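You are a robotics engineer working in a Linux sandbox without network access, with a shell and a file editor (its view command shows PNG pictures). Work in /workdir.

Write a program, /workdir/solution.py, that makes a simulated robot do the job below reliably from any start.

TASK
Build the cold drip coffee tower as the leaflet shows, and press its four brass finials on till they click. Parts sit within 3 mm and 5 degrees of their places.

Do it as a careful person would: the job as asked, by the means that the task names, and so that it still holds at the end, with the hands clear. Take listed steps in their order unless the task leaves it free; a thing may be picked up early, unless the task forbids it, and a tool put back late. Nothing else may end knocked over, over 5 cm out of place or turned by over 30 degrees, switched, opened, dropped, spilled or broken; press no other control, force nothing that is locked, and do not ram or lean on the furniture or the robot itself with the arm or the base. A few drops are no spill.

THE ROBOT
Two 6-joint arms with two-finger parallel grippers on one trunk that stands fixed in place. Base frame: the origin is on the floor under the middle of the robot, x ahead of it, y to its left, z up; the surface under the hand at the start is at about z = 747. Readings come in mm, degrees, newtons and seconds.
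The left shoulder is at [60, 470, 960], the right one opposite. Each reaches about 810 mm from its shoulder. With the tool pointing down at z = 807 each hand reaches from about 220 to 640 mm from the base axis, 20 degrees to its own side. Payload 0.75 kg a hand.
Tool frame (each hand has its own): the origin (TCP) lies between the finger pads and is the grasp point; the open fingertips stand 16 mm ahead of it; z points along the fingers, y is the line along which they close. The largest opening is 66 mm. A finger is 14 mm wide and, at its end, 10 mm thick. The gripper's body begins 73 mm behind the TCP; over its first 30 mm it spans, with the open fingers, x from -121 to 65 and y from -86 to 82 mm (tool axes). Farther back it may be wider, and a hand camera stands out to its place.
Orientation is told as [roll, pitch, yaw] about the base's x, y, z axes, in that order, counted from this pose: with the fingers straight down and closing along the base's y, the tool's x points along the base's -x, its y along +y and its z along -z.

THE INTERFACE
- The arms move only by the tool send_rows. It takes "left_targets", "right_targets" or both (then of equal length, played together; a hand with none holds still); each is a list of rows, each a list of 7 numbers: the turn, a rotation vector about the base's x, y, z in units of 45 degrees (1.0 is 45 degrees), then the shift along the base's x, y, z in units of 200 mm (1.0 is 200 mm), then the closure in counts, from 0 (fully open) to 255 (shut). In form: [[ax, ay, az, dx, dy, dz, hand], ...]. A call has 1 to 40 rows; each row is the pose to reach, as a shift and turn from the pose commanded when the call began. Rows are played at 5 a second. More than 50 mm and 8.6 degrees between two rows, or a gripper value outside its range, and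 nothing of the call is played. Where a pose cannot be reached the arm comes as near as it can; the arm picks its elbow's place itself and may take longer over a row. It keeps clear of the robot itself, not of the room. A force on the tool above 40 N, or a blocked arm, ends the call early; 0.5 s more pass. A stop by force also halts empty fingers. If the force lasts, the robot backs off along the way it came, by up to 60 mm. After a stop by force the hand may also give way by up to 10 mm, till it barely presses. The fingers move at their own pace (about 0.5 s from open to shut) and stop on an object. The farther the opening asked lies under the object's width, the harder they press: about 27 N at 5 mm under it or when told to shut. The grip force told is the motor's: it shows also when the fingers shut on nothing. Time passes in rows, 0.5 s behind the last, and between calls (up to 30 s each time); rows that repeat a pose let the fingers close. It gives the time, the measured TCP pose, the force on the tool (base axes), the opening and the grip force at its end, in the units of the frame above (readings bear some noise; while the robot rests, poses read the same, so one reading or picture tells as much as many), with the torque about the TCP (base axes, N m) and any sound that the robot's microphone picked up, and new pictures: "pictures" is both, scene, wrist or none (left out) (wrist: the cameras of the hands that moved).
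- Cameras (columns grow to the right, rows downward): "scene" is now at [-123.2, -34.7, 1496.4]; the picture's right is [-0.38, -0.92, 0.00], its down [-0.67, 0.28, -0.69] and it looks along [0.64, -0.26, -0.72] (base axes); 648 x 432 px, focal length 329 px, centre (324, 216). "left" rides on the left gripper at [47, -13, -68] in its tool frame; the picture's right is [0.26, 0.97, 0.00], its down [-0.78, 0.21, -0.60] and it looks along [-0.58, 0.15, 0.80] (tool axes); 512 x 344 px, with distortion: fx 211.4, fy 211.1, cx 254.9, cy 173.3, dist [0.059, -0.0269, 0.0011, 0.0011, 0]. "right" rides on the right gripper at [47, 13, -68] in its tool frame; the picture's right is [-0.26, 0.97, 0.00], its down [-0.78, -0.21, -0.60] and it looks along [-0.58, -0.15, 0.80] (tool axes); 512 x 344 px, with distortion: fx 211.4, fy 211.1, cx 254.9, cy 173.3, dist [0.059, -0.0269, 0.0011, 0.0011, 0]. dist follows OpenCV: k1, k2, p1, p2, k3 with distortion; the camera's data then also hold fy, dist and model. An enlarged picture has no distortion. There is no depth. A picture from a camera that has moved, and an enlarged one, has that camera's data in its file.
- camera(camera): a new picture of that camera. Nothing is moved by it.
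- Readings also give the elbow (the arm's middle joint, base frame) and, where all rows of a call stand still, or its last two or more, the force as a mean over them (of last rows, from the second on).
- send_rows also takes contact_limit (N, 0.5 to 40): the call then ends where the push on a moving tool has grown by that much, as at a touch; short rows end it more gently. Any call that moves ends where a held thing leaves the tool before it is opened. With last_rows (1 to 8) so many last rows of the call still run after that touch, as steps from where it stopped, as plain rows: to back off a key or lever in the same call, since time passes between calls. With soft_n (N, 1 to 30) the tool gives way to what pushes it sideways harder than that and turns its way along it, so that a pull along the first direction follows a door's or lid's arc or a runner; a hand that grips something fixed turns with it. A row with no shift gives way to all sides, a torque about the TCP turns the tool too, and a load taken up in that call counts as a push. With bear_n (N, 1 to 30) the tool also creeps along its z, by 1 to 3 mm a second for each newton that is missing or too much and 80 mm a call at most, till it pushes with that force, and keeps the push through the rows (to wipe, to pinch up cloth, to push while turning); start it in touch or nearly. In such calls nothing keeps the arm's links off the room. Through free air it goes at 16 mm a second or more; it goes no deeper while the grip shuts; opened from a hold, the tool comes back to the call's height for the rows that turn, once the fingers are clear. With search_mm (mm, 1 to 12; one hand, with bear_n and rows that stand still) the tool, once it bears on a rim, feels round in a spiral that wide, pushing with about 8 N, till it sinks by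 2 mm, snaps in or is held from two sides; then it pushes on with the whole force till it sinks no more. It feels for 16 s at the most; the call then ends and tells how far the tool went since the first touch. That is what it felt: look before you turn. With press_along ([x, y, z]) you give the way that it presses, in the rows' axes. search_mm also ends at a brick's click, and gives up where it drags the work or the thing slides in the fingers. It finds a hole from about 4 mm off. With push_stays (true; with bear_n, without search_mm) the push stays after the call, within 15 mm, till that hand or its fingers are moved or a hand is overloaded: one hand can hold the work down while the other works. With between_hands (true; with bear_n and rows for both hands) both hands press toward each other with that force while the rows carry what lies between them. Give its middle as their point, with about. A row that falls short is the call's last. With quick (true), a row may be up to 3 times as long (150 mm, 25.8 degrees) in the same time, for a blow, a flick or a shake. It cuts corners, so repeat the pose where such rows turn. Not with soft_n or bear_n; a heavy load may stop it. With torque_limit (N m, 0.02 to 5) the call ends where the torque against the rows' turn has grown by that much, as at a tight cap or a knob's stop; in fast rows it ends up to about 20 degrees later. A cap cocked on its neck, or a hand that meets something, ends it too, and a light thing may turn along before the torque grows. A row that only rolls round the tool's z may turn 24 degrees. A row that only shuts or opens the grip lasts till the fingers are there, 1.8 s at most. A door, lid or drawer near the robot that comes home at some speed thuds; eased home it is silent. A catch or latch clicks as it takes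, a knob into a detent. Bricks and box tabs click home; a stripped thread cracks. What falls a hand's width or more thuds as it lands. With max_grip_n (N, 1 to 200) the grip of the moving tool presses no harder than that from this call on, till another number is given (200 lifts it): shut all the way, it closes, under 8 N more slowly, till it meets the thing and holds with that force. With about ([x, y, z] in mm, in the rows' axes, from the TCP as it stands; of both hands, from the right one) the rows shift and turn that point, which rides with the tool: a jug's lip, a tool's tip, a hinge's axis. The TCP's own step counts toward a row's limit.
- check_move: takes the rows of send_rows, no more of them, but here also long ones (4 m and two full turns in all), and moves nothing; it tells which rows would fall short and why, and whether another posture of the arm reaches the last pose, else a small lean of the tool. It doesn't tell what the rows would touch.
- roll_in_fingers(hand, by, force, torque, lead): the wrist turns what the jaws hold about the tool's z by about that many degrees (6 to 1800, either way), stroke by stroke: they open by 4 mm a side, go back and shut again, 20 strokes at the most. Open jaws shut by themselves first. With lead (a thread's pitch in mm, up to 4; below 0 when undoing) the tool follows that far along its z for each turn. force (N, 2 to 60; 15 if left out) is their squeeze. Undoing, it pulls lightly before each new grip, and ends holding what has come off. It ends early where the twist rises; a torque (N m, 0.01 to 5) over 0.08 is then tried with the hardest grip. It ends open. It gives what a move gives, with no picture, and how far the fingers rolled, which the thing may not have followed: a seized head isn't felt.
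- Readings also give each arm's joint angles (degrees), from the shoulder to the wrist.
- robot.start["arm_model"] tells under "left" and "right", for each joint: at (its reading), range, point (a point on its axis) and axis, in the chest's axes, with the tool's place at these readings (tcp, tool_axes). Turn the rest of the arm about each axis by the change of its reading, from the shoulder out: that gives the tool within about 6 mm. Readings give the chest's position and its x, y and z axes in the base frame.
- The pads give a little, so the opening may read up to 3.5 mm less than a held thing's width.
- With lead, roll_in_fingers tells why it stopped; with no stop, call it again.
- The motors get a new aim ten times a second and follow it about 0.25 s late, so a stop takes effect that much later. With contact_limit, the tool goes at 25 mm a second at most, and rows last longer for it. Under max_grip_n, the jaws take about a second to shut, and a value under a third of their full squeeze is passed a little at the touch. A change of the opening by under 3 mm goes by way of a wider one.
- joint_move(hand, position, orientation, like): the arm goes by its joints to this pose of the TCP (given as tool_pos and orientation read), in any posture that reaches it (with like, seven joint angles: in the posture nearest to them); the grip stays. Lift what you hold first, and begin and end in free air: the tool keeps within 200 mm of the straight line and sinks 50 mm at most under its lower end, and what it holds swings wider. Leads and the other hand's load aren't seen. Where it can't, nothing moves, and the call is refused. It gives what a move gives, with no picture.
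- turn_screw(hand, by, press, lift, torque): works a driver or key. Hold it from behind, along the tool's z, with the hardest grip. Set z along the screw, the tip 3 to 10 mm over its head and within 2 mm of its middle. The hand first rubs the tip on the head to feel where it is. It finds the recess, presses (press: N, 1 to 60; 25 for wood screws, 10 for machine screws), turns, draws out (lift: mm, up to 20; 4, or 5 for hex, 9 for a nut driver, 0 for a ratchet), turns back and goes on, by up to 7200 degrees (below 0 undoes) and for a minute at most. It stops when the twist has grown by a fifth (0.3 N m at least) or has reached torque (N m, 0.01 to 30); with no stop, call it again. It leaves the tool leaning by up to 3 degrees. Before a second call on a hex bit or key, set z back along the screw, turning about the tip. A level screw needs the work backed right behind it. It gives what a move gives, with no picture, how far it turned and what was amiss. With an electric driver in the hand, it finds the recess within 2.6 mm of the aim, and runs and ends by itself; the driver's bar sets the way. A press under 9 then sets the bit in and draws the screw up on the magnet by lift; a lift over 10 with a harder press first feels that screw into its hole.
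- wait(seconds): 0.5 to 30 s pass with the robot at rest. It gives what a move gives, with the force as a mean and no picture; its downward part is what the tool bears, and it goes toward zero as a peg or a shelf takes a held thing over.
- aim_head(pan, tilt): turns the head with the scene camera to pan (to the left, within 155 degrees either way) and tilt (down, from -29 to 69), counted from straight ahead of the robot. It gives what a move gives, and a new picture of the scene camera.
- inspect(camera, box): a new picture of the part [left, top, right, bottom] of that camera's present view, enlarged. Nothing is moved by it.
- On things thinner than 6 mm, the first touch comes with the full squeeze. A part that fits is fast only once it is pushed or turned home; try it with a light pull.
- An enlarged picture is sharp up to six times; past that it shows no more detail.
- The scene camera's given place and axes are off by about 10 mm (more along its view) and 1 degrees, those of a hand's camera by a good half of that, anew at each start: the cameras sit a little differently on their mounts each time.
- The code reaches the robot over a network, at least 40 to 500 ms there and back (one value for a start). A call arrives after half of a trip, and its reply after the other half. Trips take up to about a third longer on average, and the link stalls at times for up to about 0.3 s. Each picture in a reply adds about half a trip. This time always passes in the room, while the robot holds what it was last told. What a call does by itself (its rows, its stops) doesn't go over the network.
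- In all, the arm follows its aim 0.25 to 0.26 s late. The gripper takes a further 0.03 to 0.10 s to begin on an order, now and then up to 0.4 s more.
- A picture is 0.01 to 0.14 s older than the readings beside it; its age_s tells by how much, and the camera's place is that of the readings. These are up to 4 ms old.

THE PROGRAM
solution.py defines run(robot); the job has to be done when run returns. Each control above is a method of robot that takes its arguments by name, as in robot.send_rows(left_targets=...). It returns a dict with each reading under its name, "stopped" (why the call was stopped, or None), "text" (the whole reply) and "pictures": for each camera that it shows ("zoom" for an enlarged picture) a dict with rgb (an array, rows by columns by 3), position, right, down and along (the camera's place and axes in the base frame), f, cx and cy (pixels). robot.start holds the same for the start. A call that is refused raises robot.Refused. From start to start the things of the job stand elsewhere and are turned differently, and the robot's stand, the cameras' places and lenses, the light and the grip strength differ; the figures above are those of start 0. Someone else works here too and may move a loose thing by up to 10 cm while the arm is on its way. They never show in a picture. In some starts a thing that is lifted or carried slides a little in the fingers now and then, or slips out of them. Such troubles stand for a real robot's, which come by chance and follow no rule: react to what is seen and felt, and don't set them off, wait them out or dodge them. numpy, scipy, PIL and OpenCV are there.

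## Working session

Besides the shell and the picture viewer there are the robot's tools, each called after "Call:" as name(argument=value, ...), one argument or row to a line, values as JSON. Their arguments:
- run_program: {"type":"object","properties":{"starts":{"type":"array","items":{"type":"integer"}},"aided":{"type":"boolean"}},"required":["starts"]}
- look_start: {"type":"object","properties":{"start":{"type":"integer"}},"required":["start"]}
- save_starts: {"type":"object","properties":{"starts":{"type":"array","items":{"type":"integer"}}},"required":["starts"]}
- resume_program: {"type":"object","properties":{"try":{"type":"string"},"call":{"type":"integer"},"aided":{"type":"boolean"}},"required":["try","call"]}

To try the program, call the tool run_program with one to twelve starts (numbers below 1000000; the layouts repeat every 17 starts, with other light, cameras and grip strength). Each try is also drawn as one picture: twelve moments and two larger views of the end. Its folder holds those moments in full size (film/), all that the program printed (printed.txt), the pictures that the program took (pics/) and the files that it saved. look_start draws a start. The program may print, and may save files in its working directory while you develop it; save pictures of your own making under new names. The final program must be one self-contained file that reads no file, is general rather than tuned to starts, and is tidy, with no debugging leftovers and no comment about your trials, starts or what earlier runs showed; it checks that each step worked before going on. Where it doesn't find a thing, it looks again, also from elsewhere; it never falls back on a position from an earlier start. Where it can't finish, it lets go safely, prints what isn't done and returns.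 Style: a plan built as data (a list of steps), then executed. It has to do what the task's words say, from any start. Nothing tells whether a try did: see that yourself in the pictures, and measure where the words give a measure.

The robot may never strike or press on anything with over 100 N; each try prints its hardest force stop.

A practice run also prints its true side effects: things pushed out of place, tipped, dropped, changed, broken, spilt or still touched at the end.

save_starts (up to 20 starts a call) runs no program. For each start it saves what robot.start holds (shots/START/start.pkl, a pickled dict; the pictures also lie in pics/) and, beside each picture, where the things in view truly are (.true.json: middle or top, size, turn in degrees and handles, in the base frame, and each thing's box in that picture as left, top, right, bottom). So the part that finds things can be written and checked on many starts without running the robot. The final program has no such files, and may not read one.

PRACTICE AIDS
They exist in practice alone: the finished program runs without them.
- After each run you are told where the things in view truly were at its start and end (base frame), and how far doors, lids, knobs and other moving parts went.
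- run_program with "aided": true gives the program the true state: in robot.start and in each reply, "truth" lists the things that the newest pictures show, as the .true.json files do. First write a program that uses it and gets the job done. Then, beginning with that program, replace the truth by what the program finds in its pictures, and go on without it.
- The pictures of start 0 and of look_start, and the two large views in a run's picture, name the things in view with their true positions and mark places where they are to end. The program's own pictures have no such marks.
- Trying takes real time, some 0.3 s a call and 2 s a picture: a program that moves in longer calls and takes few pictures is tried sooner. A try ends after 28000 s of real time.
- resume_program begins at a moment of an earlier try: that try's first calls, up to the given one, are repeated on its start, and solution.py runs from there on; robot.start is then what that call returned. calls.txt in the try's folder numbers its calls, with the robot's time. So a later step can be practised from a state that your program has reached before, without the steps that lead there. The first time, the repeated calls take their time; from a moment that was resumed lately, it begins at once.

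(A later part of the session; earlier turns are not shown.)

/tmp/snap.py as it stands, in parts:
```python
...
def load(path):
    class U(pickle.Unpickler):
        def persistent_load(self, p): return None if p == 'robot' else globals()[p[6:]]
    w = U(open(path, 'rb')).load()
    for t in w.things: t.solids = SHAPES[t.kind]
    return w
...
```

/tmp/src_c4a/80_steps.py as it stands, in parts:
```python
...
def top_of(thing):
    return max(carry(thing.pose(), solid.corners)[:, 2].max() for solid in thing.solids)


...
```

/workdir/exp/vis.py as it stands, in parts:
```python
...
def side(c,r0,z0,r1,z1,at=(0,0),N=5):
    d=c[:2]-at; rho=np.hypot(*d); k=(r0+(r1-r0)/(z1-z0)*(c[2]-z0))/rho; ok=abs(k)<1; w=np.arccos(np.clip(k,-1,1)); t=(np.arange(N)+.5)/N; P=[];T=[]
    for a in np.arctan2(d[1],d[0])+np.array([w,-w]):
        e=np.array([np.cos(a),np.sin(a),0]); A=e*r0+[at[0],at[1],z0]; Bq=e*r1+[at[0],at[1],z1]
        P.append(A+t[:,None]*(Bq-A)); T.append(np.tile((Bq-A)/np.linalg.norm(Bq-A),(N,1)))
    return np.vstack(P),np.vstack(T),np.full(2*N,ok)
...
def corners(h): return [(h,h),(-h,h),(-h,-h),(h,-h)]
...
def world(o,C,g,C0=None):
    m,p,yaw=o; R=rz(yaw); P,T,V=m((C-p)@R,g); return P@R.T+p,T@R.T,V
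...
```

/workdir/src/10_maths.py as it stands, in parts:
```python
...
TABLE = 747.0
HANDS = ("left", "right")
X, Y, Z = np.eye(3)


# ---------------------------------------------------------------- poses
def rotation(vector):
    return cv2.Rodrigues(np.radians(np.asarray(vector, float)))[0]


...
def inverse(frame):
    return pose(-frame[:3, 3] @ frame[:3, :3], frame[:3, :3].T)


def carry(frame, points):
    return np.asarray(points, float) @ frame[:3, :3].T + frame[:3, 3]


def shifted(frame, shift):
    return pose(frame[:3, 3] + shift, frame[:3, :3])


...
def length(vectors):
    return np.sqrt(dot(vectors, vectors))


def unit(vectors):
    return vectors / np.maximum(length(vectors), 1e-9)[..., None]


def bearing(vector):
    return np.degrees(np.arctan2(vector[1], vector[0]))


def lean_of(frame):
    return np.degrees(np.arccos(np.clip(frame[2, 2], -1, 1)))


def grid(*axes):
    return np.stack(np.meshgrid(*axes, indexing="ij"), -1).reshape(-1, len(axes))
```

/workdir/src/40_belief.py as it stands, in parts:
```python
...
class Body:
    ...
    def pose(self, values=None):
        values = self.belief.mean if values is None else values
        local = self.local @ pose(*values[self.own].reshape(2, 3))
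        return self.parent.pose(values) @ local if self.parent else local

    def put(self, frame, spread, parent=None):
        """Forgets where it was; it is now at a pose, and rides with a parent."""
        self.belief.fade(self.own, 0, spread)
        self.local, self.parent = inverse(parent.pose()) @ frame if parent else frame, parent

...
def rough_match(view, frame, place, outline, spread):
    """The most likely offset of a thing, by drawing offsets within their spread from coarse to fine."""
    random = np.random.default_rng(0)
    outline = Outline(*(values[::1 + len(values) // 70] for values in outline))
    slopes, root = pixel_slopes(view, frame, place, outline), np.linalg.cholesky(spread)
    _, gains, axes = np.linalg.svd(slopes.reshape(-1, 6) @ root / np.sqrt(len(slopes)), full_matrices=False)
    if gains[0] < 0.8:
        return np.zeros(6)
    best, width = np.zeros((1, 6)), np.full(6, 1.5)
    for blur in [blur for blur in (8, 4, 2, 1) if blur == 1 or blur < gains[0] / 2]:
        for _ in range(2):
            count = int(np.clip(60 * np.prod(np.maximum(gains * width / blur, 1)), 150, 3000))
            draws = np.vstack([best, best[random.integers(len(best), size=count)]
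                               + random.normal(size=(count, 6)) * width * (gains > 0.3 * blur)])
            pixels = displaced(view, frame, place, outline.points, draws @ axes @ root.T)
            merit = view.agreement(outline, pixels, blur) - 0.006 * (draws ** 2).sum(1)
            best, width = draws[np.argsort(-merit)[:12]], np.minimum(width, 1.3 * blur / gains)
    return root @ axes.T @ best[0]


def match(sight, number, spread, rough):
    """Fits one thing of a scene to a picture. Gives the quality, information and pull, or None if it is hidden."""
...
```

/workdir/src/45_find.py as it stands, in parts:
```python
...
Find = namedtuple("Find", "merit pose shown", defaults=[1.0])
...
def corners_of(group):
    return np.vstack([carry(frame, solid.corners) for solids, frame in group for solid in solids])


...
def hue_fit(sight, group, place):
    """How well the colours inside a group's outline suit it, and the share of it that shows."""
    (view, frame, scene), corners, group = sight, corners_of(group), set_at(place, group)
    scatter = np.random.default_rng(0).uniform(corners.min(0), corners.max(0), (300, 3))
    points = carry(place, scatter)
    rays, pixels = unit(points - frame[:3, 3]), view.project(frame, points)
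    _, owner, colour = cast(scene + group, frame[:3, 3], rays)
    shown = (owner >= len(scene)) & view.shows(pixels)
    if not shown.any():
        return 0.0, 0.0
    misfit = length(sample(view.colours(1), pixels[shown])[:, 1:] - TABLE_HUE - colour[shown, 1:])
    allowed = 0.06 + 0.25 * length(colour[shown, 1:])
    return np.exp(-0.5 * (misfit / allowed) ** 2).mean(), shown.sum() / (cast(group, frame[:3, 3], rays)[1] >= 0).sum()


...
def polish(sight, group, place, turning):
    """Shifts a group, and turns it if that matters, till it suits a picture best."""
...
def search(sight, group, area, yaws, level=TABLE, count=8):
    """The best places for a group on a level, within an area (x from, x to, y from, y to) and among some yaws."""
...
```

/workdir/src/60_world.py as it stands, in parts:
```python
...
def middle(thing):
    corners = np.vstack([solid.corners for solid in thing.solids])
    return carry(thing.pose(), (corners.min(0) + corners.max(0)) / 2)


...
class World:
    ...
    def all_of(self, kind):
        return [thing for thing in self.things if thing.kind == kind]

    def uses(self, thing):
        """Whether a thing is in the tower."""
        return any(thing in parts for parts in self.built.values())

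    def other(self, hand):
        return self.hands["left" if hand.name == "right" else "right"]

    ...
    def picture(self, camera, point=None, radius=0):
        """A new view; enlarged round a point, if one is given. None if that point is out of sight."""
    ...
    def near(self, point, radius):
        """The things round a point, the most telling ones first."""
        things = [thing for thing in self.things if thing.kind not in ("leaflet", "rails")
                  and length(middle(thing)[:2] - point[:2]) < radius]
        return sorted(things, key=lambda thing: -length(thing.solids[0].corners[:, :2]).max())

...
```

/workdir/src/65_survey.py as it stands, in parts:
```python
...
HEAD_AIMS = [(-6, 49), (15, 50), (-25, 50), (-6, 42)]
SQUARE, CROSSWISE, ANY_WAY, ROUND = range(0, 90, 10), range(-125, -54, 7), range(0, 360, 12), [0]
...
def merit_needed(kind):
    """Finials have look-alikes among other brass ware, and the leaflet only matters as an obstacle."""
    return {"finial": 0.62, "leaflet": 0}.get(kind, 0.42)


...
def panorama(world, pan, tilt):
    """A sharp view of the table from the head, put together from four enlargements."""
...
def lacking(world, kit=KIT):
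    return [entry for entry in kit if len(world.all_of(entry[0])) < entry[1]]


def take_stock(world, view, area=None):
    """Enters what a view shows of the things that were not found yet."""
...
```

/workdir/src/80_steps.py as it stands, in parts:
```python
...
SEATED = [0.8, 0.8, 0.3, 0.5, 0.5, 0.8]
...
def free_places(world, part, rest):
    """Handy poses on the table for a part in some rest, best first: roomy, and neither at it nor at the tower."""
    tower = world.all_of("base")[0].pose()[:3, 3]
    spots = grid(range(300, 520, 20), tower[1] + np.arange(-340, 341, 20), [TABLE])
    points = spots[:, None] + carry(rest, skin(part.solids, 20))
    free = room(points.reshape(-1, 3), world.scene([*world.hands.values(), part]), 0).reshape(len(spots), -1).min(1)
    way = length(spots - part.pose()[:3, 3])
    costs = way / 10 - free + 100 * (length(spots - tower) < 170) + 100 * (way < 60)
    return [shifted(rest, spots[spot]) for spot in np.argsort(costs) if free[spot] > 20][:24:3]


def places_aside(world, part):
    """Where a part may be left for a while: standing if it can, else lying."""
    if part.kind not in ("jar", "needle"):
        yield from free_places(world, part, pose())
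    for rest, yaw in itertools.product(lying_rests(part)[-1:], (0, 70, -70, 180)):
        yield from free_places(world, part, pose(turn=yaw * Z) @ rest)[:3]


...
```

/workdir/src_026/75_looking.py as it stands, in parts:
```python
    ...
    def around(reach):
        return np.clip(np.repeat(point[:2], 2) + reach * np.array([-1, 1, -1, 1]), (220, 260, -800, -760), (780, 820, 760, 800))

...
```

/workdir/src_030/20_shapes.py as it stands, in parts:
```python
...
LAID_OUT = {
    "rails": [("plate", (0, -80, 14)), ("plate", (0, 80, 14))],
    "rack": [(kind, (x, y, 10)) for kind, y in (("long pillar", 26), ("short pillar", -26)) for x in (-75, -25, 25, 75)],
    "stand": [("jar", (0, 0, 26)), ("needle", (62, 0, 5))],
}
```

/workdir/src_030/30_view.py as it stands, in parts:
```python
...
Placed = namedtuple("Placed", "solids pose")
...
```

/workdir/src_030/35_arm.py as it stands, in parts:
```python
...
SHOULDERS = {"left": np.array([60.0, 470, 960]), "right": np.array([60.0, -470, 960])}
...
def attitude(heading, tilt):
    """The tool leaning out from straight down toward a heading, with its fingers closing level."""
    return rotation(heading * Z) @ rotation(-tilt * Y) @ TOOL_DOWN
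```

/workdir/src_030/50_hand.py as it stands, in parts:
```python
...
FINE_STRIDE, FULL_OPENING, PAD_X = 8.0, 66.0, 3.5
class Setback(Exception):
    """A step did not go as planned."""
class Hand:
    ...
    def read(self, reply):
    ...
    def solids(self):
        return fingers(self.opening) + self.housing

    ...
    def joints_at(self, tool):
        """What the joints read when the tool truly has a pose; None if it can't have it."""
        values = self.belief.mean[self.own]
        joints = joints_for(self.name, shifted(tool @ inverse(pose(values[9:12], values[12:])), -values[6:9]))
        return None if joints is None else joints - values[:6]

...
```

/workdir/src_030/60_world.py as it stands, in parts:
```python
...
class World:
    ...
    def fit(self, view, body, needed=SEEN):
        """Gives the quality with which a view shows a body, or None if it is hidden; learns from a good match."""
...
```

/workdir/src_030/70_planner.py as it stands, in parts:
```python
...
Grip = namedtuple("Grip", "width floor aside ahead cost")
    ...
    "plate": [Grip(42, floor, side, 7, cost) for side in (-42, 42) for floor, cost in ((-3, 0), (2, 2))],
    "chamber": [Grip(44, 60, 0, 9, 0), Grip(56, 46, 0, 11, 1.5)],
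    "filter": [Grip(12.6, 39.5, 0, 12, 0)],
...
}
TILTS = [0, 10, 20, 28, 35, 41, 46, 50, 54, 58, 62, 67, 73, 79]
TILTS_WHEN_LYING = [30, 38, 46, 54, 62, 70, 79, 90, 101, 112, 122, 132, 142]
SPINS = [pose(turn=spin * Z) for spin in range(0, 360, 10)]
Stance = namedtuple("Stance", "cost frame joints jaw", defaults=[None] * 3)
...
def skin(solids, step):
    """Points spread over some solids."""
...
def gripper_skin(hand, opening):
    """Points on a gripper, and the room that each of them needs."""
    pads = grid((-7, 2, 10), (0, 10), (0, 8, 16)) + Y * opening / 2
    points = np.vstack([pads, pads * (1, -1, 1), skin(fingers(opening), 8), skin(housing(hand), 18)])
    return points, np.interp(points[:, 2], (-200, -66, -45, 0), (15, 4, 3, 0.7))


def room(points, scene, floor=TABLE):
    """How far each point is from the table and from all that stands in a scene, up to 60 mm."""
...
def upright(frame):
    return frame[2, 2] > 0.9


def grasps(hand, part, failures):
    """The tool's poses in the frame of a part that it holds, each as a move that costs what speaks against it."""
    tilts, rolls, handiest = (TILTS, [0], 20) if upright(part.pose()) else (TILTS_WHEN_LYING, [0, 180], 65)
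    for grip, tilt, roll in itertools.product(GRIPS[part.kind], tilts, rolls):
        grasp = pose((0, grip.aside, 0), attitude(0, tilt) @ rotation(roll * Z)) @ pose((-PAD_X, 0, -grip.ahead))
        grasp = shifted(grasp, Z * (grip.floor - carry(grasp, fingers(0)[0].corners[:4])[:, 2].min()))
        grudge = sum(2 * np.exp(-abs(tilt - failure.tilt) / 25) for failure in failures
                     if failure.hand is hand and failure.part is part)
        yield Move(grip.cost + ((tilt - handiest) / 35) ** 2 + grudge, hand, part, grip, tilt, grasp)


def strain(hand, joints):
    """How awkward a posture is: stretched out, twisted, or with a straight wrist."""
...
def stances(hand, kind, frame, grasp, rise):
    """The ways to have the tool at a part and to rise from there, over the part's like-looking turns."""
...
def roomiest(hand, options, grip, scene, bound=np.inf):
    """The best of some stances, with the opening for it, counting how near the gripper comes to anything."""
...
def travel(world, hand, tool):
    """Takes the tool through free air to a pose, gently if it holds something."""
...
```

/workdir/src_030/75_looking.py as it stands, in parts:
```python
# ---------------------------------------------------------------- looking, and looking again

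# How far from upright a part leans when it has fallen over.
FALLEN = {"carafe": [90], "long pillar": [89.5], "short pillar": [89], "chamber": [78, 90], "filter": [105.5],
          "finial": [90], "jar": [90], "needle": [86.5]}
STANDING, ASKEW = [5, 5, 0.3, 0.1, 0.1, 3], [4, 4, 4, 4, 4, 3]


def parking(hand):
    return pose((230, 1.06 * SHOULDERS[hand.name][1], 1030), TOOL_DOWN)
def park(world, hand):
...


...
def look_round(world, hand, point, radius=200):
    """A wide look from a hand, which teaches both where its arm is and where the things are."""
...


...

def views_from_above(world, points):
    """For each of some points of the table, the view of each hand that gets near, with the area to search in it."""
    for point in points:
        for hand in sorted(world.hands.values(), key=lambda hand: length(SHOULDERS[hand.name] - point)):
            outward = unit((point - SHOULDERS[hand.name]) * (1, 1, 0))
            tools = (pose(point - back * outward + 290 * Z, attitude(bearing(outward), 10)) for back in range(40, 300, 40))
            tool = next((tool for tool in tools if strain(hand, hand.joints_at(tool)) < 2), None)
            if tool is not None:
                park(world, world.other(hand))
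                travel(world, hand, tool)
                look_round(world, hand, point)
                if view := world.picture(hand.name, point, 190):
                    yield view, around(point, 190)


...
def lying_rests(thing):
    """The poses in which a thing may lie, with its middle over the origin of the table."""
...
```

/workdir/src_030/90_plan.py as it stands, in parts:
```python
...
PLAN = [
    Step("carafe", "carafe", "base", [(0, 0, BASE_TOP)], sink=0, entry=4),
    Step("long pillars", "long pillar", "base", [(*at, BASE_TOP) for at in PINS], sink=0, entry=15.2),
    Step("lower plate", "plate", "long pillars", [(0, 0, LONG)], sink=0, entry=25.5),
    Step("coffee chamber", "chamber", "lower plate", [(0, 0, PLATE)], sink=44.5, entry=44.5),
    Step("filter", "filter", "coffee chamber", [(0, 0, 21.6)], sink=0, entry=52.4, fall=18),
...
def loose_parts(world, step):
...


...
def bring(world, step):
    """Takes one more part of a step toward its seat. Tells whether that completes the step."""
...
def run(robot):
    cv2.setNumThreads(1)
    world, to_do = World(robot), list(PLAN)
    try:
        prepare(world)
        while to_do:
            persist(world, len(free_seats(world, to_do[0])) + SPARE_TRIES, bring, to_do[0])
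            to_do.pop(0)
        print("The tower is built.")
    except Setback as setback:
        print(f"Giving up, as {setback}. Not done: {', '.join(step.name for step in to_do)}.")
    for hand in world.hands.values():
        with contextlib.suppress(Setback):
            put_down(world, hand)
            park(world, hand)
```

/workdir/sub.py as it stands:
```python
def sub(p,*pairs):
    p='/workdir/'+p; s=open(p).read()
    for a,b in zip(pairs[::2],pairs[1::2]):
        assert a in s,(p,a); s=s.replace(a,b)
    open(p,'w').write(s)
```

```bash
cd /workdir && cat > /tmp/ed.py <<'E'
exec(open('/workdir/sub.py').read())
sub('src/10_maths.py','X, Y, Z = np.eye(3)\n','X, Y, Z = np.eye(3)\nRANDOM = np.random.default_rng(0)\n')
sub('src/40_belief.py','    random = np.random.default_rng(0)\n','','random.integers','RANDOM.integers','random.normal','RANDOM.normal')
sub('src/45_find.py','''    scatter = np.random.default_rng(0).uniform(corners.min(0), corners.max(0), (300, 3))
    points = carry(place, scatter)
''','''    points = carry(place, RANDOM.uniform(corners.min(0), corners.max(0), (300, 3)))
''')
s=open('src/75_looking.py').read()
a=s.index('def views_from_above')
head=s[:a]
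head=head.replace('''# ---------------------------------------------------------------- looking, and looking again

# How far from upright a part leans when it has fallen over.
FALLEN = {"carafe": [90], "long pillar": [89.5], "short pillar": [89], "chamber": [78, 90], "filter": [105.5],
          "finial": [90], "jar": [90], "needle": [86.5]}
STANDING, ASKEW = [5, 5, 0.3, 0.1, 0.1, 3], [4, 4, 4, 4, 4, 3]


''','''# ---------------------------------------------------------------- looking from the hands

''')
head+='''def vantage(world, hand, point, swing):
    """A free pose in which a hand's camera looks down at a point: from above, or swung round from a side."""
    outward = rotation(swing * Z) @ unit((point - SHOULDERS[hand.name]) * (1, 1, 0))
    points, scene = gripper_skin(hand.name, FULL_OPENING)[0], world.scene([*world.hands.values(), hand.held])
    for back in range(140 if swing else 40, 300, 40):
        tool = pose([*(point - back * outward)[:2], max(point[2] + 190, 1035)], attitude(bearing(outward), 10))
        if strain(hand, hand.joints_at(tool)) < 2 and room(carry(tool, points), scene).min() > 50:
            return tool
    return None


def views_from_above(world, point, radius, swings=(0,)):
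    """Enlarged views round a point from each hand that gets near it, the other being out of the way."""
    hands = sorted(world.hands.values(), key=lambda hand: length(SHOULDERS[hand.name] - point))
    for swing, hand in itertools.product(swings, hands):
        if (tool := vantage(world, hand, point, swing)) is not None:
            park(world, world.other(hand))
            travel(world, hand, tool)
            look_round(world, hand, point)
            if view := world.picture(hand.name, point, radius):
                yield view


def view_from_head(world, point, radius):
    for hand in world.hands.values():
        park(world, hand)
    return world.picture("scene", point, radius)


def views_behind(world):
    """Views of what tall things hide from the head, each with the area to search in it."""
    for thing in [thing for kind in ("rack", "chamber", "stand", "carafe") for thing in world.all_of(kind)]:
        point = np.r_[middle(thing)[:2] + (60, 0), TABLE]
        for view in views_from_above(world, point, 190):
            yield view, around(point, 190)


def find_hidden(world):
    """Looks from the hands for what the head has not found."""
    for view, area in views_behind(world) if lacking(world) else ():
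        take_stock(world, view, area)
        if not lacking(world):
            return


'''
open('src/75_looking.py','w').write(head)
open('src/77_again.py','w').write('''# ---------------------------------------------------------------- finding a thing again

# How far from upright a part may lean when it has fallen over.
FALLEN = {"carafe": [90, 180], "long pillar": [89.5], "short pillar": [89], "chamber": [78, 90, 180], "filter": [105.5],
          "finial": [90], "jar": [90, 180], "needle": [86.5]}
STANDING, ASKEW = [5, 5, 0.3, 0.1, 0.1, 3], [4, 4, 4, 4, 4, 3]
WORTH_A_LOOK = 0.22


def fallen(thing, lean):
    """The pose in which a thing rests at a lean, with its middle over the origin."""
    points = carry(pose(turn=lean * Y), skin(thing.solids, 3))
    return pose((-(points[:, 0].min() + points[:, 0].max()) / 2, 0, -points[:, 2].min()), lean * Y)


def rests(thing):
    """The poses in which a thing may stand, by itself or on its holder, or lie; each with the yaws that differ."""
    heights = {0} | {at[2] for parts in LAID_OUT.values() for kind, at in parts if kind == thing.kind}
    yaws = ROUND if isinstance(thing.solids[0], Turned) else SQUARE if thing.kind in ("base", "plate") else ANY_WAY
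    return ([(pose(height * Z), yaws) for height in heights]
            + [(fallen(thing, lean), ANY_WAY if lean < 180 else ROUND) for lean in FALLEN.get(thing.kind, [])])


def floors(world, area):
    """The table and the high boards within an area, each as its level and its part of that area."""
    yield TABLE, area
    for thing in world.all_of("stand") + list(filter(world.uses, world.all_of("plate"))):
        centre = np.repeat(middle(thing)[:2], 2)
        overlap = np.clip(area, centre - 85, centre + 85)
        if (overlap[1::2] > overlap[::2]).all():
            yield top_of(thing), overlap


def borne(sight, thing, place):
    """Where a thing that seems to be at a place truly rests, as it may lie on a board; None if it can't be there."""
    points = skin(thing.solids, 8)
    core, round_things = (points + points.mean(0)) / 2, [it for it in sight.scene if isinstance(it.solids[0], Turned)]
    ray = sight.frame[:3, 3] - carry(place, points.mean(0))
    for lift in range(0, 27, 2) if room(carry(place, core), round_things).min() > 0 else ():
        lifted = shifted(place, ray / ray[2] * lift)
        if (gap := room(carry(lifted, points), sight.scene).min()) > -3:
            return lifted if gap < 4 else None
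    return None


def grouped(family, rest):
    """A thing in some rest, with all that stands on it."""
    return [Placed(member.solids, rest @ inverse(family[0].pose()) @ member.pose()) for member in family]


def judge(sight, family, place):
    """How well a picture bears out that a thing is at about a pose."""
    origin = pose(carry(place, corners_of(grouped(family[:1], pose())).mean(0)))
    return polish(sight, grouped(family, inverse(origin) @ place), origin, True)


def guesses(world, sight, family, area):
    """The poses that one picture suggests for a thing: where it was believed or bound to be, and all over an area."""
    thing = family[0]
    hunches = [thing.pose()] + [move.seat.pose() for move in world.failures if move.part is thing]
    finds = [judge(sight, family, place)._replace(pose=place) for place in hunches]
    for (rest, yaws), (level, part_of_area) in itertools.product(rests(thing), floors(world, area)):
        for find in search(sight, grouped(family, rest), part_of_area, yaws, level, 6):
            if find.merit > WORTH_A_LOOK / 2 and (place := borne(sight, thing, find.pose @ rest)) is not None:
                finds.append(find._replace(pose=place))
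    return sorted(finds, key=lambda find: -find.merit)


def joint_merit(sights, family, place):
    """How well all pictures that could show a thing at a pose agree on it; it takes two of them."""
    merits = [max(find.merit, 0.01) for find in (judge(sight, family, place) for sight in sights) if find.shown > 0.4]
    return np.exp(np.log(merits).mean()) if len(merits) > 1 else 0


def pin_down(world, family, point):
    """Looks at a point from three places. If they agree that a thing is there, and on how it rests, that is noted."""
    thing = family[0]
    radius = 45 + length(corners_of(grouped(family, pose()))).max() / 2
    sights = [world.sight(view, family) for view in filter(None, [view_from_head(world, point, radius)])]
    for view in itertools.islice(views_from_above(world, point, radius, (0, 45, -45)), 2):
        sights.append(world.sight(view, family))
    places = [find.pose for sight in sights for find in guesses(world, sight, family, around(point, 30))[:4]]
    merit, place, _ = max((Find(joint_merit(sights, family, place), place) for place in places),
                          key=lambda find: find.merit, default=Find(0, None))
    if merit < merit_needed(thing.kind) - 0.15:
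        return False
    thing.put(place, STANDING if lean_of(place) + place[2, 3] - TABLE < 1 else ASKEW)
    for sight in (sights[-1], sights[0])[:1 + (sights[0].view.camera == "scene")]:
        world.fit(sight.view, thing, GLIMPSED)
    return True


def outlooks(world, point):
    """Views from one place after another for something last seen at a point, each with the area to search in it."""
    if view := view_from_head(world, point, 160):
        yield view, around(point, 160)
    for view in views_from_above(world, point, 190):
        yield view, around(point, 190)
    for hand in world.hands.values():
        park(world, hand)
    yield panorama(world, *HEAD_AIMS[0]), around(point, 400)
    yield from views_behind(world)


def find_again(world, thing):
    """Searches for a thing that was moved or has fallen, and for what stands on it."""
    family, tried = [thing] + [other for other in world.things if other.parent is thing], [np.zeros(3)]
    for view, area in outlooks(world, np.r_[middle(thing)[:2], TABLE]):
        for merit, place, _ in guesses(world, world.sight(view, family), family, area)[:3]:
            point = carry(inverse(thing.pose()), middle(thing)) @ place[:3, :3].T + place[:3, 3]
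            if merit > WORTH_A_LOOK and length(point - tried).min() > 25:
                if pin_down(world, family, point):
                    return
                tried.append(point)
    raise Setback(f"the {thing.kind} can't be found")


def find_missing(world):
    while world.missing:
        find_again(world, world.missing[0])
        world.missing.pop(0)
        world.failures.clear()


''')
sub('src/80_steps.py','''    for rest, yaw in itertools.product(lying_rests(part)[-1:], (0, 70, -70, 180)):
        yield from free_places(world, part, pose(turn=yaw * Z) @ rest)[:3]''','''    for yaw in (0, 70, -70, 180) if part.kind in FALLEN else ():
        yield from free_places(world, part, pose(turn=yaw * Z) @ fallen(part, FALLEN[part.kind][0]))[:3]''')
E
python3 /tmp/ed.py; sed -n '/search scene/p' runs/026_start148/log.txt runs/026_start152/log.txt runs/026_start127/log.txt | grep -v "^$" | sed -n '11,16p;27,33p' | cut -c1-100; grep -A12 "find_again chamber" runs/026_start1{48,52,27}/log.txt runs/023_start112/log.txt | grep -E "search|pick|\[[0-9]+\]" | cut -c10-150
```

```text
  search scene 0.74[315. 149.] 0.70[318. 222.] 0.70[300. 317.] 0.62[ 853. -199.] 0.60[ 813. -313.]
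  search scene 0.24[603.  75.] 0.05[724. 132.] 0.05[711. -25.] 0.04[737. 273.] 0.04[729. 184.]
  search scene 0.48[616.  79.] 0.11[727. -22.] 0.08[734.  79.] 0.06[473. 218.] 0.05[743. 189.]
  search scene 0.72[609.  76.] 0.14[718. -22.] 0.08[736. 186.] 0.08[728. 103.] 0.07[501. 284.]
  search scene 0.71[549.  -5.] 0.10[890. 548.] 0.06[927. 463.] 0.05[ 412. -264.] 0.04[896. 642.]
  search scene 0.77[ 381. -256.] 0.10[ 643. -247.] 0.09[ 654. -104.] 0.07[ 340. -237.] 0.07[ 735. -1
  search scene 0.55[ 509. -284.] 0.39[ 524. -304.] 0.11[ 556. -510.] 0.09[ 413. -320.] 0.05[ 619. -2
  search scene 0.74[425.  62.] 0.10[863. 528.] 0.05[301. 443.] 0.03[874. 627.] 0.03[921. 453.]
  search scene 0.65[ 493. -207.] 0.16[ 447. -194.] 0.06[ 652. -274.] 0.06[405. 162.] 0.04[758. 236.]
  search scene 0.62[521. 250.] 0.15[440. 253.] 0.11[299. 527.] 0.10[677. 266.] 0.09[509. 293.]
  search scene 0.80[ 615. -252.] 0.52[ 614. -203.] 0.50[ 617. -303.] 0.14[ 691. -270.] 0.10[ 530. -1
  search scene 0.87[ 385. -199.] 0.20[645. -60.] 0.12[930. 437.] 0.09[878. 123.] 0.07[928. 228.]
  search scene 0.52[633. -60.] 0.07[424.  65.] 0.06[785. 132.] 0.04[ 656. -253.] 0.04[ 652. -202.]
start148/log.txt-  search left 0.08[463.  31.] 0.07[603.  83.] 0.05[511. -10.] 0.05[497.  67.] 0.05[561. -19.]
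start148/log.txt-  search left 0.17[616.  81.] 0.15[623.  89.] 0.11[663.  98.] 0.08[586.  87.] 0.04[479.  72.]
start148/log.txt-  search left 0.23[609.  77.] 0.16[624.  89.] 0.12[606.  81.] 0.10[647. 105.] 0.04[664.  91.]
start148/log.txt-  search scene 0.24[603.  75.] 0.05[724. 132.] 0.05[711. -25.] 0.04[737. 273.] 0.04[729. 184.]
start148/log.txt-  search scene 0.48[616.  79.] 0.11[727. -22.] 0.08[734.  79.] 0.06[473. 218.] 0.05[743. 189.]
start148/log.txt-  search scene 0.72[609.  76.] 0.14[718. -22.] 0.08[736. 186.] 0.08[728. 103.] 0.07[501. 284.]
start148/log.txt-  [289] scene f1438: chamb 0.63/3.6/5.4
start152/log.txt-  search right 0.06[ 599. -475.] 0.04[ 485. -390.] 0.02[ 510. -470.] 0.02[ 466. -453.] 0.01[ 675. -441.]
start152/log.txt-  search right 0.17[ 567. -494.] 0.14[ 467. -442.] 0.13[ 437. -496.] 0.11[ 468. -432.] 0.10[ 456. -427.]
start152/log.txt-  search right 0.16[ 469. -427.] 0.16[ 563. -499.] 0.13[ 469. -436.] 0.12[ 587. -503.] 0.10[ 454. -421.]
start152/log.txt-  search scene 0.14[ 504. -284.] 0.06[ 586. -508.] 0.06[ 524. -319.] 0.05[ 499. -524.] 0.05[ 410. -313.]
start152/log.txt-  search scene 0.81[ 514. -290.] 0.26[ 520. -302.] 0.15[ 561. -512.] 0.08[ 570. -322.] 0.04[ 605. -265.]
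start152/log.txt-  search scene 0.55[ 509. -284.] 0.39[ 524. -304.] 0.11[ 556. -510.] 0.09[ 413. -320.] 0.05[ 619. -258.]
start152/log.txt-  [285] scene f1458: chamb 0.84/2.4/2.4
start152/log.txt->> pick chamber right tilt 41 h 60 jaw 60 cost 2.6 at [ 496.5 -257.1  763.2] (cpu 213)
start127/log.txt-  search right 0.12[724. -85.] 0.08[686. -74.] 0.04[611.  -5.] 0.04[734.  31.] 0.02[581. -32.]
start127/log.txt-  search right 0.43[709. -81.] 0.42[701. -73.] 0.09[556.  57.] 0.05[597. -41.] 0.04[588. -25.]
start127/log.txt-  search right 0.61[693. -73.] 0.32[718. -82.] 0.10[590. -31.] 0.06[598. -46.] 0.05[ 677. -114.]
start127/log.txt-  [359] right f211: chamb 0.56/3.5/6.4
start112/log.txt-  search right 0.38[ 524. -382.] 0.07[ 583. -237.] 0.06[ 509. -429.] 0.05[ 555. -499.] 0.04[ 480. -378.]
start112/log.txt-  search right 0.11[ 508. -360.] 0.09[ 596. -230.] 0.08[ 580. -234.] 0.06[ 486. -372.] 0.00[ 451. -247.]
start112/log.txt-  search right 0.11[ 583. -229.] 0.10[ 580. -229.] 0.09[ 520. -391.] 0.06[ 482. -384.] 0.05[ 485. -360.]
start112/log.txt-  search scene 0.51[ 524. -382.] 0.09[ 436. -248.] 0.07[ 466. -288.] 0.04[ 458. -338.] 0.04[ 603. -237.]
start112/log.txt-  search scene 0.30[ 536. -389.] 0.21[ 552. -399.] 0.14[ 522. -147.] 0.05[ 617. -171.] 0.04[ 589. -201.]
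start112/log.txt-  search scene 0.25[ 534. -388.] 0.21[ 550. -397.] 0.17[ 522. -144.] 0.07[ 615. -168.] 0.04[ 585. -211.]
start112/log.txt->> pick chamber right tilt 20 h 60 jaw 60 cost 1.7 at [ 524.2 -382.2  747. ] (cpu 147)
```

```bash
cd /workdir && cat > /tmp/ed.py <<'E'
exec(open('/workdir/sub.py').read())
sub('src/60_world.py','''        things = [thing for thing in self.things if thing.kind not in ("leaflet", "rails")
                  and length(middle(thing)[:2] - point[:2]) < radius]''','''        things = [thing for thing in self.things if thing.kind not in ("leaflet", "rails") and thing not in self.missing
                  and length(middle(thing)[:2] - point[:2]) < radius]''')
sub('src/70_planner.py','''Grip(56, 46, 0, 11, 1.5)],''','''Grip(56, 46, 0, 11, 1.5), Grip(44, 33, 0, 9, 1)],''',
'''    tilts, rolls, handiest = (TILTS, [0], 20) if upright(part.pose()) else (TILTS_WHEN_LYING, [0, 180], 65)
''','''    tilts, rolls, handiest = APPROACHES[round(lean_of(part.pose()) / 90)]
''','''TILTS = [0, 10, 20, 28, 35, 41, 46, 50, 54, 58, 62, 67, 73, 79]
TILTS_WHEN_LYING = [30, 38, 46, 54, 62, 70, 79, 90, 101, 112, 122, 132, 142]
''','''# For a part that stands, lies or is upside down: the tool's tilts from the part's axis, its rolls, and the handiest tilt.
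APPROACHES = [
    ([0, 10, 20, 28, 35, 41, 46, 50, 54, 58, 62, 67, 73, 79], [0], 20),
    ([30, 38, 46, 54, 62, 70, 79, 90, 101, 112, 122, 132, 142], [0, 180], 65),
    ([112, 118, 124, 130, 137, 145, 152], [0, 180], 130),
]
''')
E
python3 /tmp/ed.py
cat > /tmp/mc.py <<'E'
# usage: mc.py kind lean(s) n seed [reach]
exec(open('/tmp/snap.py').read())
import re
RUNS={}
for r in sorted(glob.glob('/workdir/runs/02[26]_start*')+glob.glob('/workdir/runs/023_start*')+glob.glob('/workdir/runs/030_start*')):
    if 'is built' in open(r+'/printed.txt').read(): RUNS[int(r.split('start')[-1])%17]=r
def state(r,step):
    L=open(r+'/log.txt').read().split('\n'); n=0
    for l in L:
        if l.startswith('>> bring '+step): break
        m=re.match(r'#(\d+)|  \[(\d+)\]',l)
        if m: n=max(n,int(m.group(1) or m.group(2)))
    f=[x for x in sorted(glob.glob(r+'/state_*.pkl')) if int(x[-8:-4])>=n][0]
    w=load(f); w.failures=[]; return w
LOG=[]
def transfer(world,move):
    LOG.append(f"{move.part.kind[:3]}:{move.hand.name[0]}{move.tilt}/h{move.grip.floor}/{move.cost:.0f}>{lean_of(move.seat.pose()):.0f}@{move.seat.pose()[:2,3].round().astype(int)}".replace(' ',''))
    spin=pose()
    move.part.put(move.seat.pose(),SEATED,move.seat.carrier); return True
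def case(kind,leans,rng,reach=100):
    step=[s for s in PLAN if s.part==kind][0]
    lay=list(RUNS)[rng.integers(len(RUNS))]; w=state(RUNS[lay],step.name); part=loose_parts(w,step)[0]; p0=part.pose()[:3,3]*(1,1,0)+TABLE*Z
    lean=leans[rng.integers(len(leans))]
    while True:
        d=rotation(rng.uniform(0,360)*Z)@X*rng.uniform(0.3,1)*reach; yaw=rng.uniform(0,360)
        pl=pose(p0+d,yaw*Z)@(fallen(part,lean) if lean else pose())
        if room(carry(pl,skin(part.solids,8)),w.scene([part,*w.hands.values()]),0).min()>2 and pl[0,3]>275: break
    part.put(pl,SEATED); return w,step,part,f"L{lay} lean{lean} at{(p0+d)[:2].round().astype(int)} yaw{yaw:.0f} r{min(length((p0+d-s)[:2]) for s in SHOULDERS.values()):.0f}"
if __name__=='__main__':
  kind=_argv[1].replace('_',' '); leans=[float(x) for x in _argv[2].split(',')]; ok=0
  for i in range(int(_argv[3])):
    w,step,part,txt=case(kind,leans,np.random.default_rng(int(_argv[4])+i),float(_argv[5]) if len(_argv)>5 else 100); LOG.clear(); t=time.time(); res='LOOP'
    for o in loose_parts(w,step):
        if o is not part and kind=='finial': w.things.remove(o)
    try:
        for k in range(5):
            bring(w,step)
            if w.uses(part): res='ok'; ok+=1; break
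    except Setback as e: res='FAIL'
    print(int(_argv[4])+i,res,txt,f'{time.time()-t:.0f}s',*LOG,flush=True)
  print('ok',ok)
E
(timeout 560 python3 /tmp/mc.py chamber 78,90 16 0 > /tmp/o1.txt 2>&1 & timeout 560 python3 /tmp/mc.py chamber 180 8 100 > /tmp/o2.txt 2>&1; wait); cat /tmp/o1.txt /tmp/o2.txt | cut -c1-210
```

```text
0 ok L16 lean90.0 at[ 557 -338] yaw6 r514 8s cha:r79/h60/10>0@[536-3]
1 ok L10 lean90.0 at[ 563 -391] yaw342 r509 4s cha:r70/h60/5>0@[445-20]
2 ok L16 lean78.0 at[ 535 -288] yaw33 r509 9s cha:r79/h60/10>0@[536-3]
3 ok L15 lean78.0 at[ 701 -121] yaw210 r730 1s cha:r46/h60/5>0@[479-48]
4 ok L13 lean90.0 at[ 547 -118] yaw29 r600 59s sho:r20/h44/3>0@[380-232] cha:r101/h46/7>78@[262-132] cha:r70/h60/4>0@[465-11]
5 FAIL L9 lean90.0 at[585 -79] yaw103 r654 99s sho:r10/h44/2>0@[340-277] sho:r10/h44/2>0@[300-117]
6 ok L10 lean90.0 at[ 599 -385] yaw243 r546 5s cha:r54/h60/5>0@[445-20]
7 ok L12 lean90.0 at[540 105] yaw92 r603 5s cha:l70/h60/5>0@[42414]
8 ok L13 lean78.0 at[ 697 -115] yaw284 r729 12s sho:r20/h44/3>0@[380-232] cha:r70/h60/8>0@[465-11]
9 ok L8 lean90.0 at[623  15] yaw280 r724 20s cha:l142/h33/24>78@[327-154] cha:r46/h60/3>0@[44470]
10 ok L15 lean90.0 at[ 654 -210] yaw248 r649 4s cha:r54/h60/7>0@[479-48]
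11 ok L3 lean78.0 at[258  73] yaw239 r443 17s cha:l79/h60/8>0@[432-30]
12 ok L6 lean78.0 at[ 343 -208] yaw65 r386 4s cha:r46/h60/2>0@[45976]
13 FAIL L11 lean90.0 at[ 756 -249] yaw94 r730 4s
14 ok L3 lean90.0 at[290 -36] yaw206 r491 112s cha:r90/h60/5>78@[262-269] cha:r70/h60/4>0@[432-30]
15 ok L11 lean90.0 at[ 724 -230] yaw16 r706 14s cha:r132/h46/10>78@[307-278] cha:r54/h60/4>0@[479-2]
ok 14
100 ok L15 lean180.0 at[ 652 -235] yaw15 r637 105s cha:r137/h33/15>78@[287-172] cha:r70/h60/6>0@[479-48]
101 ok L5 lean180.0 at[ 538 -227] yaw313 r536 118s cha:r137/h33/10>78@[287-53] cha:r70/h60/8>0@[43062]
102 ok L10 lean180.0 at[ 450 -424] yaw107 r392 88s cha:r112/h33/9>78@[287-395] cha:r46/h60/3>0@[445-20]
103 FAIL L14 lean180.0 at[584   0] yaw310 r704 54s
104 FAIL L13 lean180.0 at[ 629 -153] yaw45 r651 68s
105 ok L5 lean180.0 at[ 601 -320] yaw182 r561 61s cha:r137/h33/10>78@[287-53] cha:r70/h60/8>0@[43062]
106 FAIL L14 lean180.0 at[615 -32] yaw167 r707 47s
```

```bash
cd /workdir && cat > /tmp/why.py <<'E'
_n=__name__; __name__='x'; exec(open('/tmp/mc.py').read()); 
def why(w,part):
    sc=w.scene(w.hands.values())
    print('  near',[(t.kind[:5],(middle(t)-middle(part))[:2].round().astype(int).tolist()) for t in w.near(middle(part),170) if t is not part and t.parent is None or t.kind=='short pillar'])
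    for hand in w.hands.values():
        o={}
        for m in grasps(hand,part,[]):
            pk=stances(hand,part.kind,part.pose(),m.grasp,60)
            o.setdefault(m.grip.floor,[]).append('-' if not pk else 'x' if (s:=roomiest(hand,pk,m.grip,sc)).frame is None else f'[{m.tilt}:{s.cost:.0f}]')
        for k,v in o.items():
            if set(v)!={'-'}: print('  ',hand.name,k,''.join(v))
kind=_argv[1].replace('_',' ')
for a in _argv[2:]:
    leans,seed=a.split(':'); w,step,part,txt=case(kind,[float(x) for x in leans.split(',')],np.random.default_rng(int(seed))); print(seed,txt); why(w,part)
E
python3 /tmp/why.py chamber 78,90:5 78,90:13 180:103 180:104 180:106 | cut -c1-260
```

```text
5 L9 lean90.0 at[585 -79] yaw103 r654
  near [('rack', [6, -137]), ('short', [-45, -76]), ('short', [-27, -123])]
   left 60 xxxxxxxx------------------
   left 46 xxxxxxx-------------------
   right 60 ----------xxxxxxxxxxxxxxxx
   right 46 ----------xxxxxxxxxxxxxxxx
   right 33 ----------xxxxxxxxxxxxxxxx
13 L11 lean90.0 at[ 756 -249] yaw94 r730
  near []
   right 60 ---------------xxxxx------
   right 46 --------------xxxxxx------
   right 33 --------------xxxxxx------
103 L14 lean180.0 at[584   0] yaw310 r704
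  near [('base', [-158, -35])]
   left 60 xxxxx[124:8]x[130:4]x[137:7]xx--
   left 46 xxxxx[124:4]x[130:3]x[137:5]xx--
   left 33 x[112:4]xxx[124:5]x[130:4][137:9][137:6]xx--
   right 60 xxxxxxxxxxxx--
   right 46 xxxxx[124:5]x[130:8]xxxx--
   right 33 xxxxxxxxxxxx--
104 L13 lean180.0 at[ 629 -153] yaw45 r651
  near [('rack', [0, -157]), ('short', [-4, -78]), ('short', [-18, -126])]
   right 60 xxxxxxxxx[137:6]x[145:3][152:5][152:3]
   right 46 xxxxxxxxx[137:3][145:5][145:2][152:3][152:1]
   right 33 xxxxxxxxx[137:3][145:4][145:1][152:4][152:1]
106 L14 lean180.0 at[615 -32] yaw167 r707
  near []
   left 46 -x--xx--------
   left 33 xx--xx--------
   right 60 xxxxxxx[130:5]x[137:4]x[145:5]--
   right 46 xxxxxxx[130:2]x[137:2][145:8][145:6]--
   right 33 xxxxx[124:5]x[130:3]x[137:2][145:7][145:6]--
```

```bash
cd /workdir && cat > /tmp/ed.py <<'E'
exec(open('/workdir/sub.py').read())
sub('src/80_steps.py','''    for yaw in (0, 70, -70, 180) if part.kind in FALLEN else ():
        yield from free_places(world, part, pose(turn=yaw * Z) @ fallen(part, FALLEN[part.kind][0]))[:3]''','''    for yaw in (0, 70, -70, 180) if part.kind in FALLEN else ():
        yield from free_places(world, part, pose(turn=yaw * Z) @ fallen(part, FALLEN[part.kind][0]))[:3]
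    if lean_of(part.pose()) > 150:
        yield from free_places(world, part, fallen(part, 180))''',
'''spots = grid(range(300, 520, 20),''','''spots = grid(range(300 if upright(rest) else 340, 520, 20),''')
E
python3 /tmp/ed.py
(for k in "finial 90 10 200 90" "filter 105.5 6 300 90" "needle 86.5 6 400 100" "carafe 90 5 700 80"; do timeout 280 python3 /tmp/mc.py $k; done > /tmp/o1.txt 2>&1 & for k in "long_pillar 89.5 6 500 130" "jar 90 6 600 120"; do timeout 280 python3 /tmp/mc.py $k; done > /tmp/o2.txt 2>&1; wait); cat /tmp/o1.txt /tmp/o2.txt | cut -c1-190
```

```text
200 ok L0 lean90.0 at[417 219] yaw64 r436 9s fin:l79/h3/5>0@[454-58]
201 ok L5 lean90.0 at[459 207] yaw213 r478 17s fin:l90/h5/10>0@[441130]
202 ok L3 lean90.0 at[421 403] yaw203 r367 14s fin:l79/h3/7>0@[48019]
203 ok L7 lean90.0 at[356 374] yaw83 r311 11s fin:l46/h5/12>0@[464-68]
204 ok L13 lean90.0 at[567 242] yaw81 r556 7s fin:l46/h5/12>0@[524-46]
205 ok L14 lean90.0 at[545 429] yaw69 r486 7s fin:l46/h5/12>0@[451-97]
206 ok L14 lean90.0 at[465 409] yaw116 r410 10s fin:l62/h5/14>0@[451-97]
207 ok L1 lean90.0 at[276 216] yaw207 r333 19s fin:l101/h5/12>0@[504123]
208 ok L11 lean90.0 at[347 352] yaw197 r311 18s fin:l79/h5/19>0@[53930]
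209 ok L13 lean90.0 at[481 268] yaw4 r467 8s fin:l54/h5/16>0@[524-46]
ok 10
300 FAIL L0 lean105.5 at[ 276 -348] yaw91 r249 9s
301 FAIL L4 lean105.5 at[548 -62] yaw334 r636 10s
302 LOOP L15 lean105.5 at[ 299 -472] yaw200 r239 180s fil:r112/h39.5/8>106@[333-188] fil:r132/h39.5/23>106@[333-228] fil:r132/h39.5/18>106@[319-168] fil:r112/h39.5/14>106@[459-388] sho:r10/h
400 ok L15 lean86.5 at[ 325 -443] yaw137 r267 4s nee:r90/h93/7>0@[481-49]
401 FAIL L8 lean86.5 at[ 541 -317] yaw90 r505 17s
402 FAIL L13 lean86.5 at[ 525 -382] yaw56 r473 17s
403 ok L9 lean86.5 at[ 418 -315] yaw347 r390 6s nee:r62/h95/9>0@[43523]
404 ok L11 lean86.5 at[ 432 -330] yaw158 r398 7s nee:r62/h95/8>0@[479-2]
405 FAIL L7 lean86.5 at[ 451 -401] yaw65 r397 24s
ok 3
700 ok L4 lean90.0 at[ 348 -304] yaw164 r332 8s car:r79/h30/9>0@[48864]
701 ok L1 lean90.0 at[ 573 -418] yaw359 r515 3s car:r79/h30/7>0@[47659]
702 ok L1 lean90.0 at[ 527 -346] yaw309 r484 4s car:r70/h30/5>0@[47659]
703 ok L12 lean90.0 at[ 359 -353] yaw149 r321 7s car:r70/h30/5>0@[42314]
704 ok L9 lean90.0 at[ 439 -409] yaw296 r384 5s car:r62/h20/4>0@[43322]
ok 5
500 LOOP L9 lean89.5 at[584 -24] yaw44 r688 77s lon:r35/h81/2>0@[48371] lon:r28/h81/2>0@[38773] lon:r20/h81/2>0@[481-25] cha:r41/h60/7>0@[300-276] lon:r132/h97/21>90@[477-378]
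501 ok L11 lean89.5 at[ 693 -247] yaw26 r671 59s lon:r35/h81/3>0@[53831] lon:r28/h81/2>0@[44557] lon:r20/h81/2>0@[512-61] lon:r122/h60/11>90@[274-342] lon:r79/h97/9>0@[420-36]
502 FAIL L4 lean89.5 at[ 749 -131] yaw153 r768 12s lon:r50/h81/5>0@[500130] lon:r41/h81/3>0@[55450] lon:r35/h81/2>0@[42176]
503 FAIL L5 lean89.5 at[558  50] yaw223 r651 105s lon:r41/h81/3>0@[441131] lon:r41/h81/2>0@[49854] lon:r41/h81/2>0@[36474]
600 ok L5 lean90.0 at[ 354 -207] yaw330 r395 30s jar:r79/h77/11>0@[43163]
601 ok L5 lean90.0 at[ 545 -204] yaw285 r554 2s jar:r54/h68/3>0@[43163]
602 ok L4 lean90.0 at[ 493 -309] yaw195 r462 22s jar:r90/h68/16>0@[48762]
603 ok L0 lean90.0 at[ 356 -424] yaw125 r300 5s jar:r79/h68/3>0@[417-115]
604 ok L4 lean90.0 at[ 488 -154] yaw296 r531 2s jar:r54/h77/3>0@[48762]
605 ok L4 lean90.0 at[ 319 -236] yaw69 r349 10s jar:r79/h68/9>0@[48762]
ok 6
```

```bash
cd /workdir && sed -i 's/np.random.default_rng(int(seed))); print/np.random.default_rng(int(seed)),float(os.environ.get("R",100))); print/' /tmp/why.py && (R=90 python3 /tmp/why.py filter 105.5:300 105.5:301 105.5:302 105.5:303 105.5:304 105.5:305 > /tmp/o1.txt & (python3 /tmp/why.py needle 86.5:401 86.5:402 86.5:405;  R=130 python3 /tmp/why.py long_pillar 89.5:500 89.5:502 89.5:503) > /tmp/o2.txt; wait); cat /tmp/o1.txt /tmp/o2.txt | cut -c1-200
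```

```text
300 L0 lean105.5 at[ 276 -348] yaw91 r249
  near []
   right 39.5 --xxxxxxxxxxxxxxxxxxxxxxxx
301 L4 lean105.5 at[548 -62] yaw334 r636
  near [('rack', [84, -107]), ('base', [-63, 125]), ('short', [60, -32]), ('short', [59, -82]), ('short', [58, -132])]
   left 39.5 -------------------------x
   right 39.5 ------------xxxxxxxxxxxxxx
302 L15 lean105.5 at[ 299 -472] yaw200 r239
  near []
   right 39.5 --xx--xxxxxxxxxxx[101:5]x[112:2]x[122:4][132:6]x[142:8]x
303 L8 lean105.5 at[334 -45] yaw99 r506
  near [('base', [110, 113]), ('finia', [-13, -10])]
   left 39.5 --xxxxxxxxxxxxxxxxxx------
   right 39.5 ----------xxxxxxxxxx[122:3][122:5][132:4]xxx
304 L15 lean105.5 at[ 342 -311] yaw56 r323
  near [('stand', [65, 19])]
   right 39.5 --xxxxxxxxxxxxxxxxxxxxxxxx
305 L7 lean105.5 at[ 603 -118] yaw198 r647
  near [('rack', [1, -156]), ('lid', [-15, 132]), ('short', [-23, -80]), ('short', [-24, -130]), ('finia', [48, 162])]
   right 39.5 --xxxxxxxxxxxxx[90:7]----------
401 L8 lean86.5 at[ 541 -317] yaw90 r505
  near [('stand', [-36, 146]), ('rack', [83, 66])]
   right 93 --xxxxxxxxxxxxxxxxxxxxxxxx
   right 95 --xxxxxxxxxxxxxxxxxxxxxxxx
402 L13 lean86.5 at[ 525 -382] yaw56 r473
  near [('stand', [-21, 112]), ('rack', [101, 71])]
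   right 93 -----xxxxxxxxxxxxxxxxxxxxx
   right 95 -----xxxxxxxxxxxxxxxxxxxxx
405 L7 lean86.5 at[ 451 -401] yaw65 r397
  near [('stand', [51, 128])]
   right 93 xxxxxxxxxxxxxxxxxxxxxxxxxx
   right 95 xxxxxxxxxxxxxxxxxxxxxxxxxx
500 L9 lean89.5 at[584 -24] yaw44 r688
  near [('base', [-150, 48]), ('chamb', [-22, 8]), ('short', [-42, -131])]
   left 68 ------------xxxxxx--------
   left 81 ------------xxxxxxx-------
   left 97 ------------xxxxxxxx------
   left 60 ------------xxxxxxx-------
   right 68 --------------------xxxxxx
   right 81 ----------------------xxx-
   right 97 ----------------------xxxx
   right 60 --------------------xxxxxx
502 L4 lean89.5 at[ 749 -131] yaw153 r768
  near [('rack', [-114, -36]), ('short', [-138, 39]), ('short', [-139, -11]), ('short', [-139, -61])]
503 L5 lean89.5 at[558  50] yaw223 r651
  near [('base', [-126, 14]), ('short', [34, -102]), ('short', [39, -152]), ('finia', [83, 79])]
   left 68 ----xxxxxxxxxxxxxxxxxx----
   left 81 ----xxxxxxxxxxxxxxxxxx----
   left 97 ----xxxxxxxxxxxxxxxxxx-x--
   left 60 ----xxxxxxxxxxxxxxxxxx----
   right 68 xxxxxx--------------------
   right 81 xxxxxxxx------------------
   right 97 xxxxxxxxxx----------------
   right 60 xxxxxx--------------------
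```

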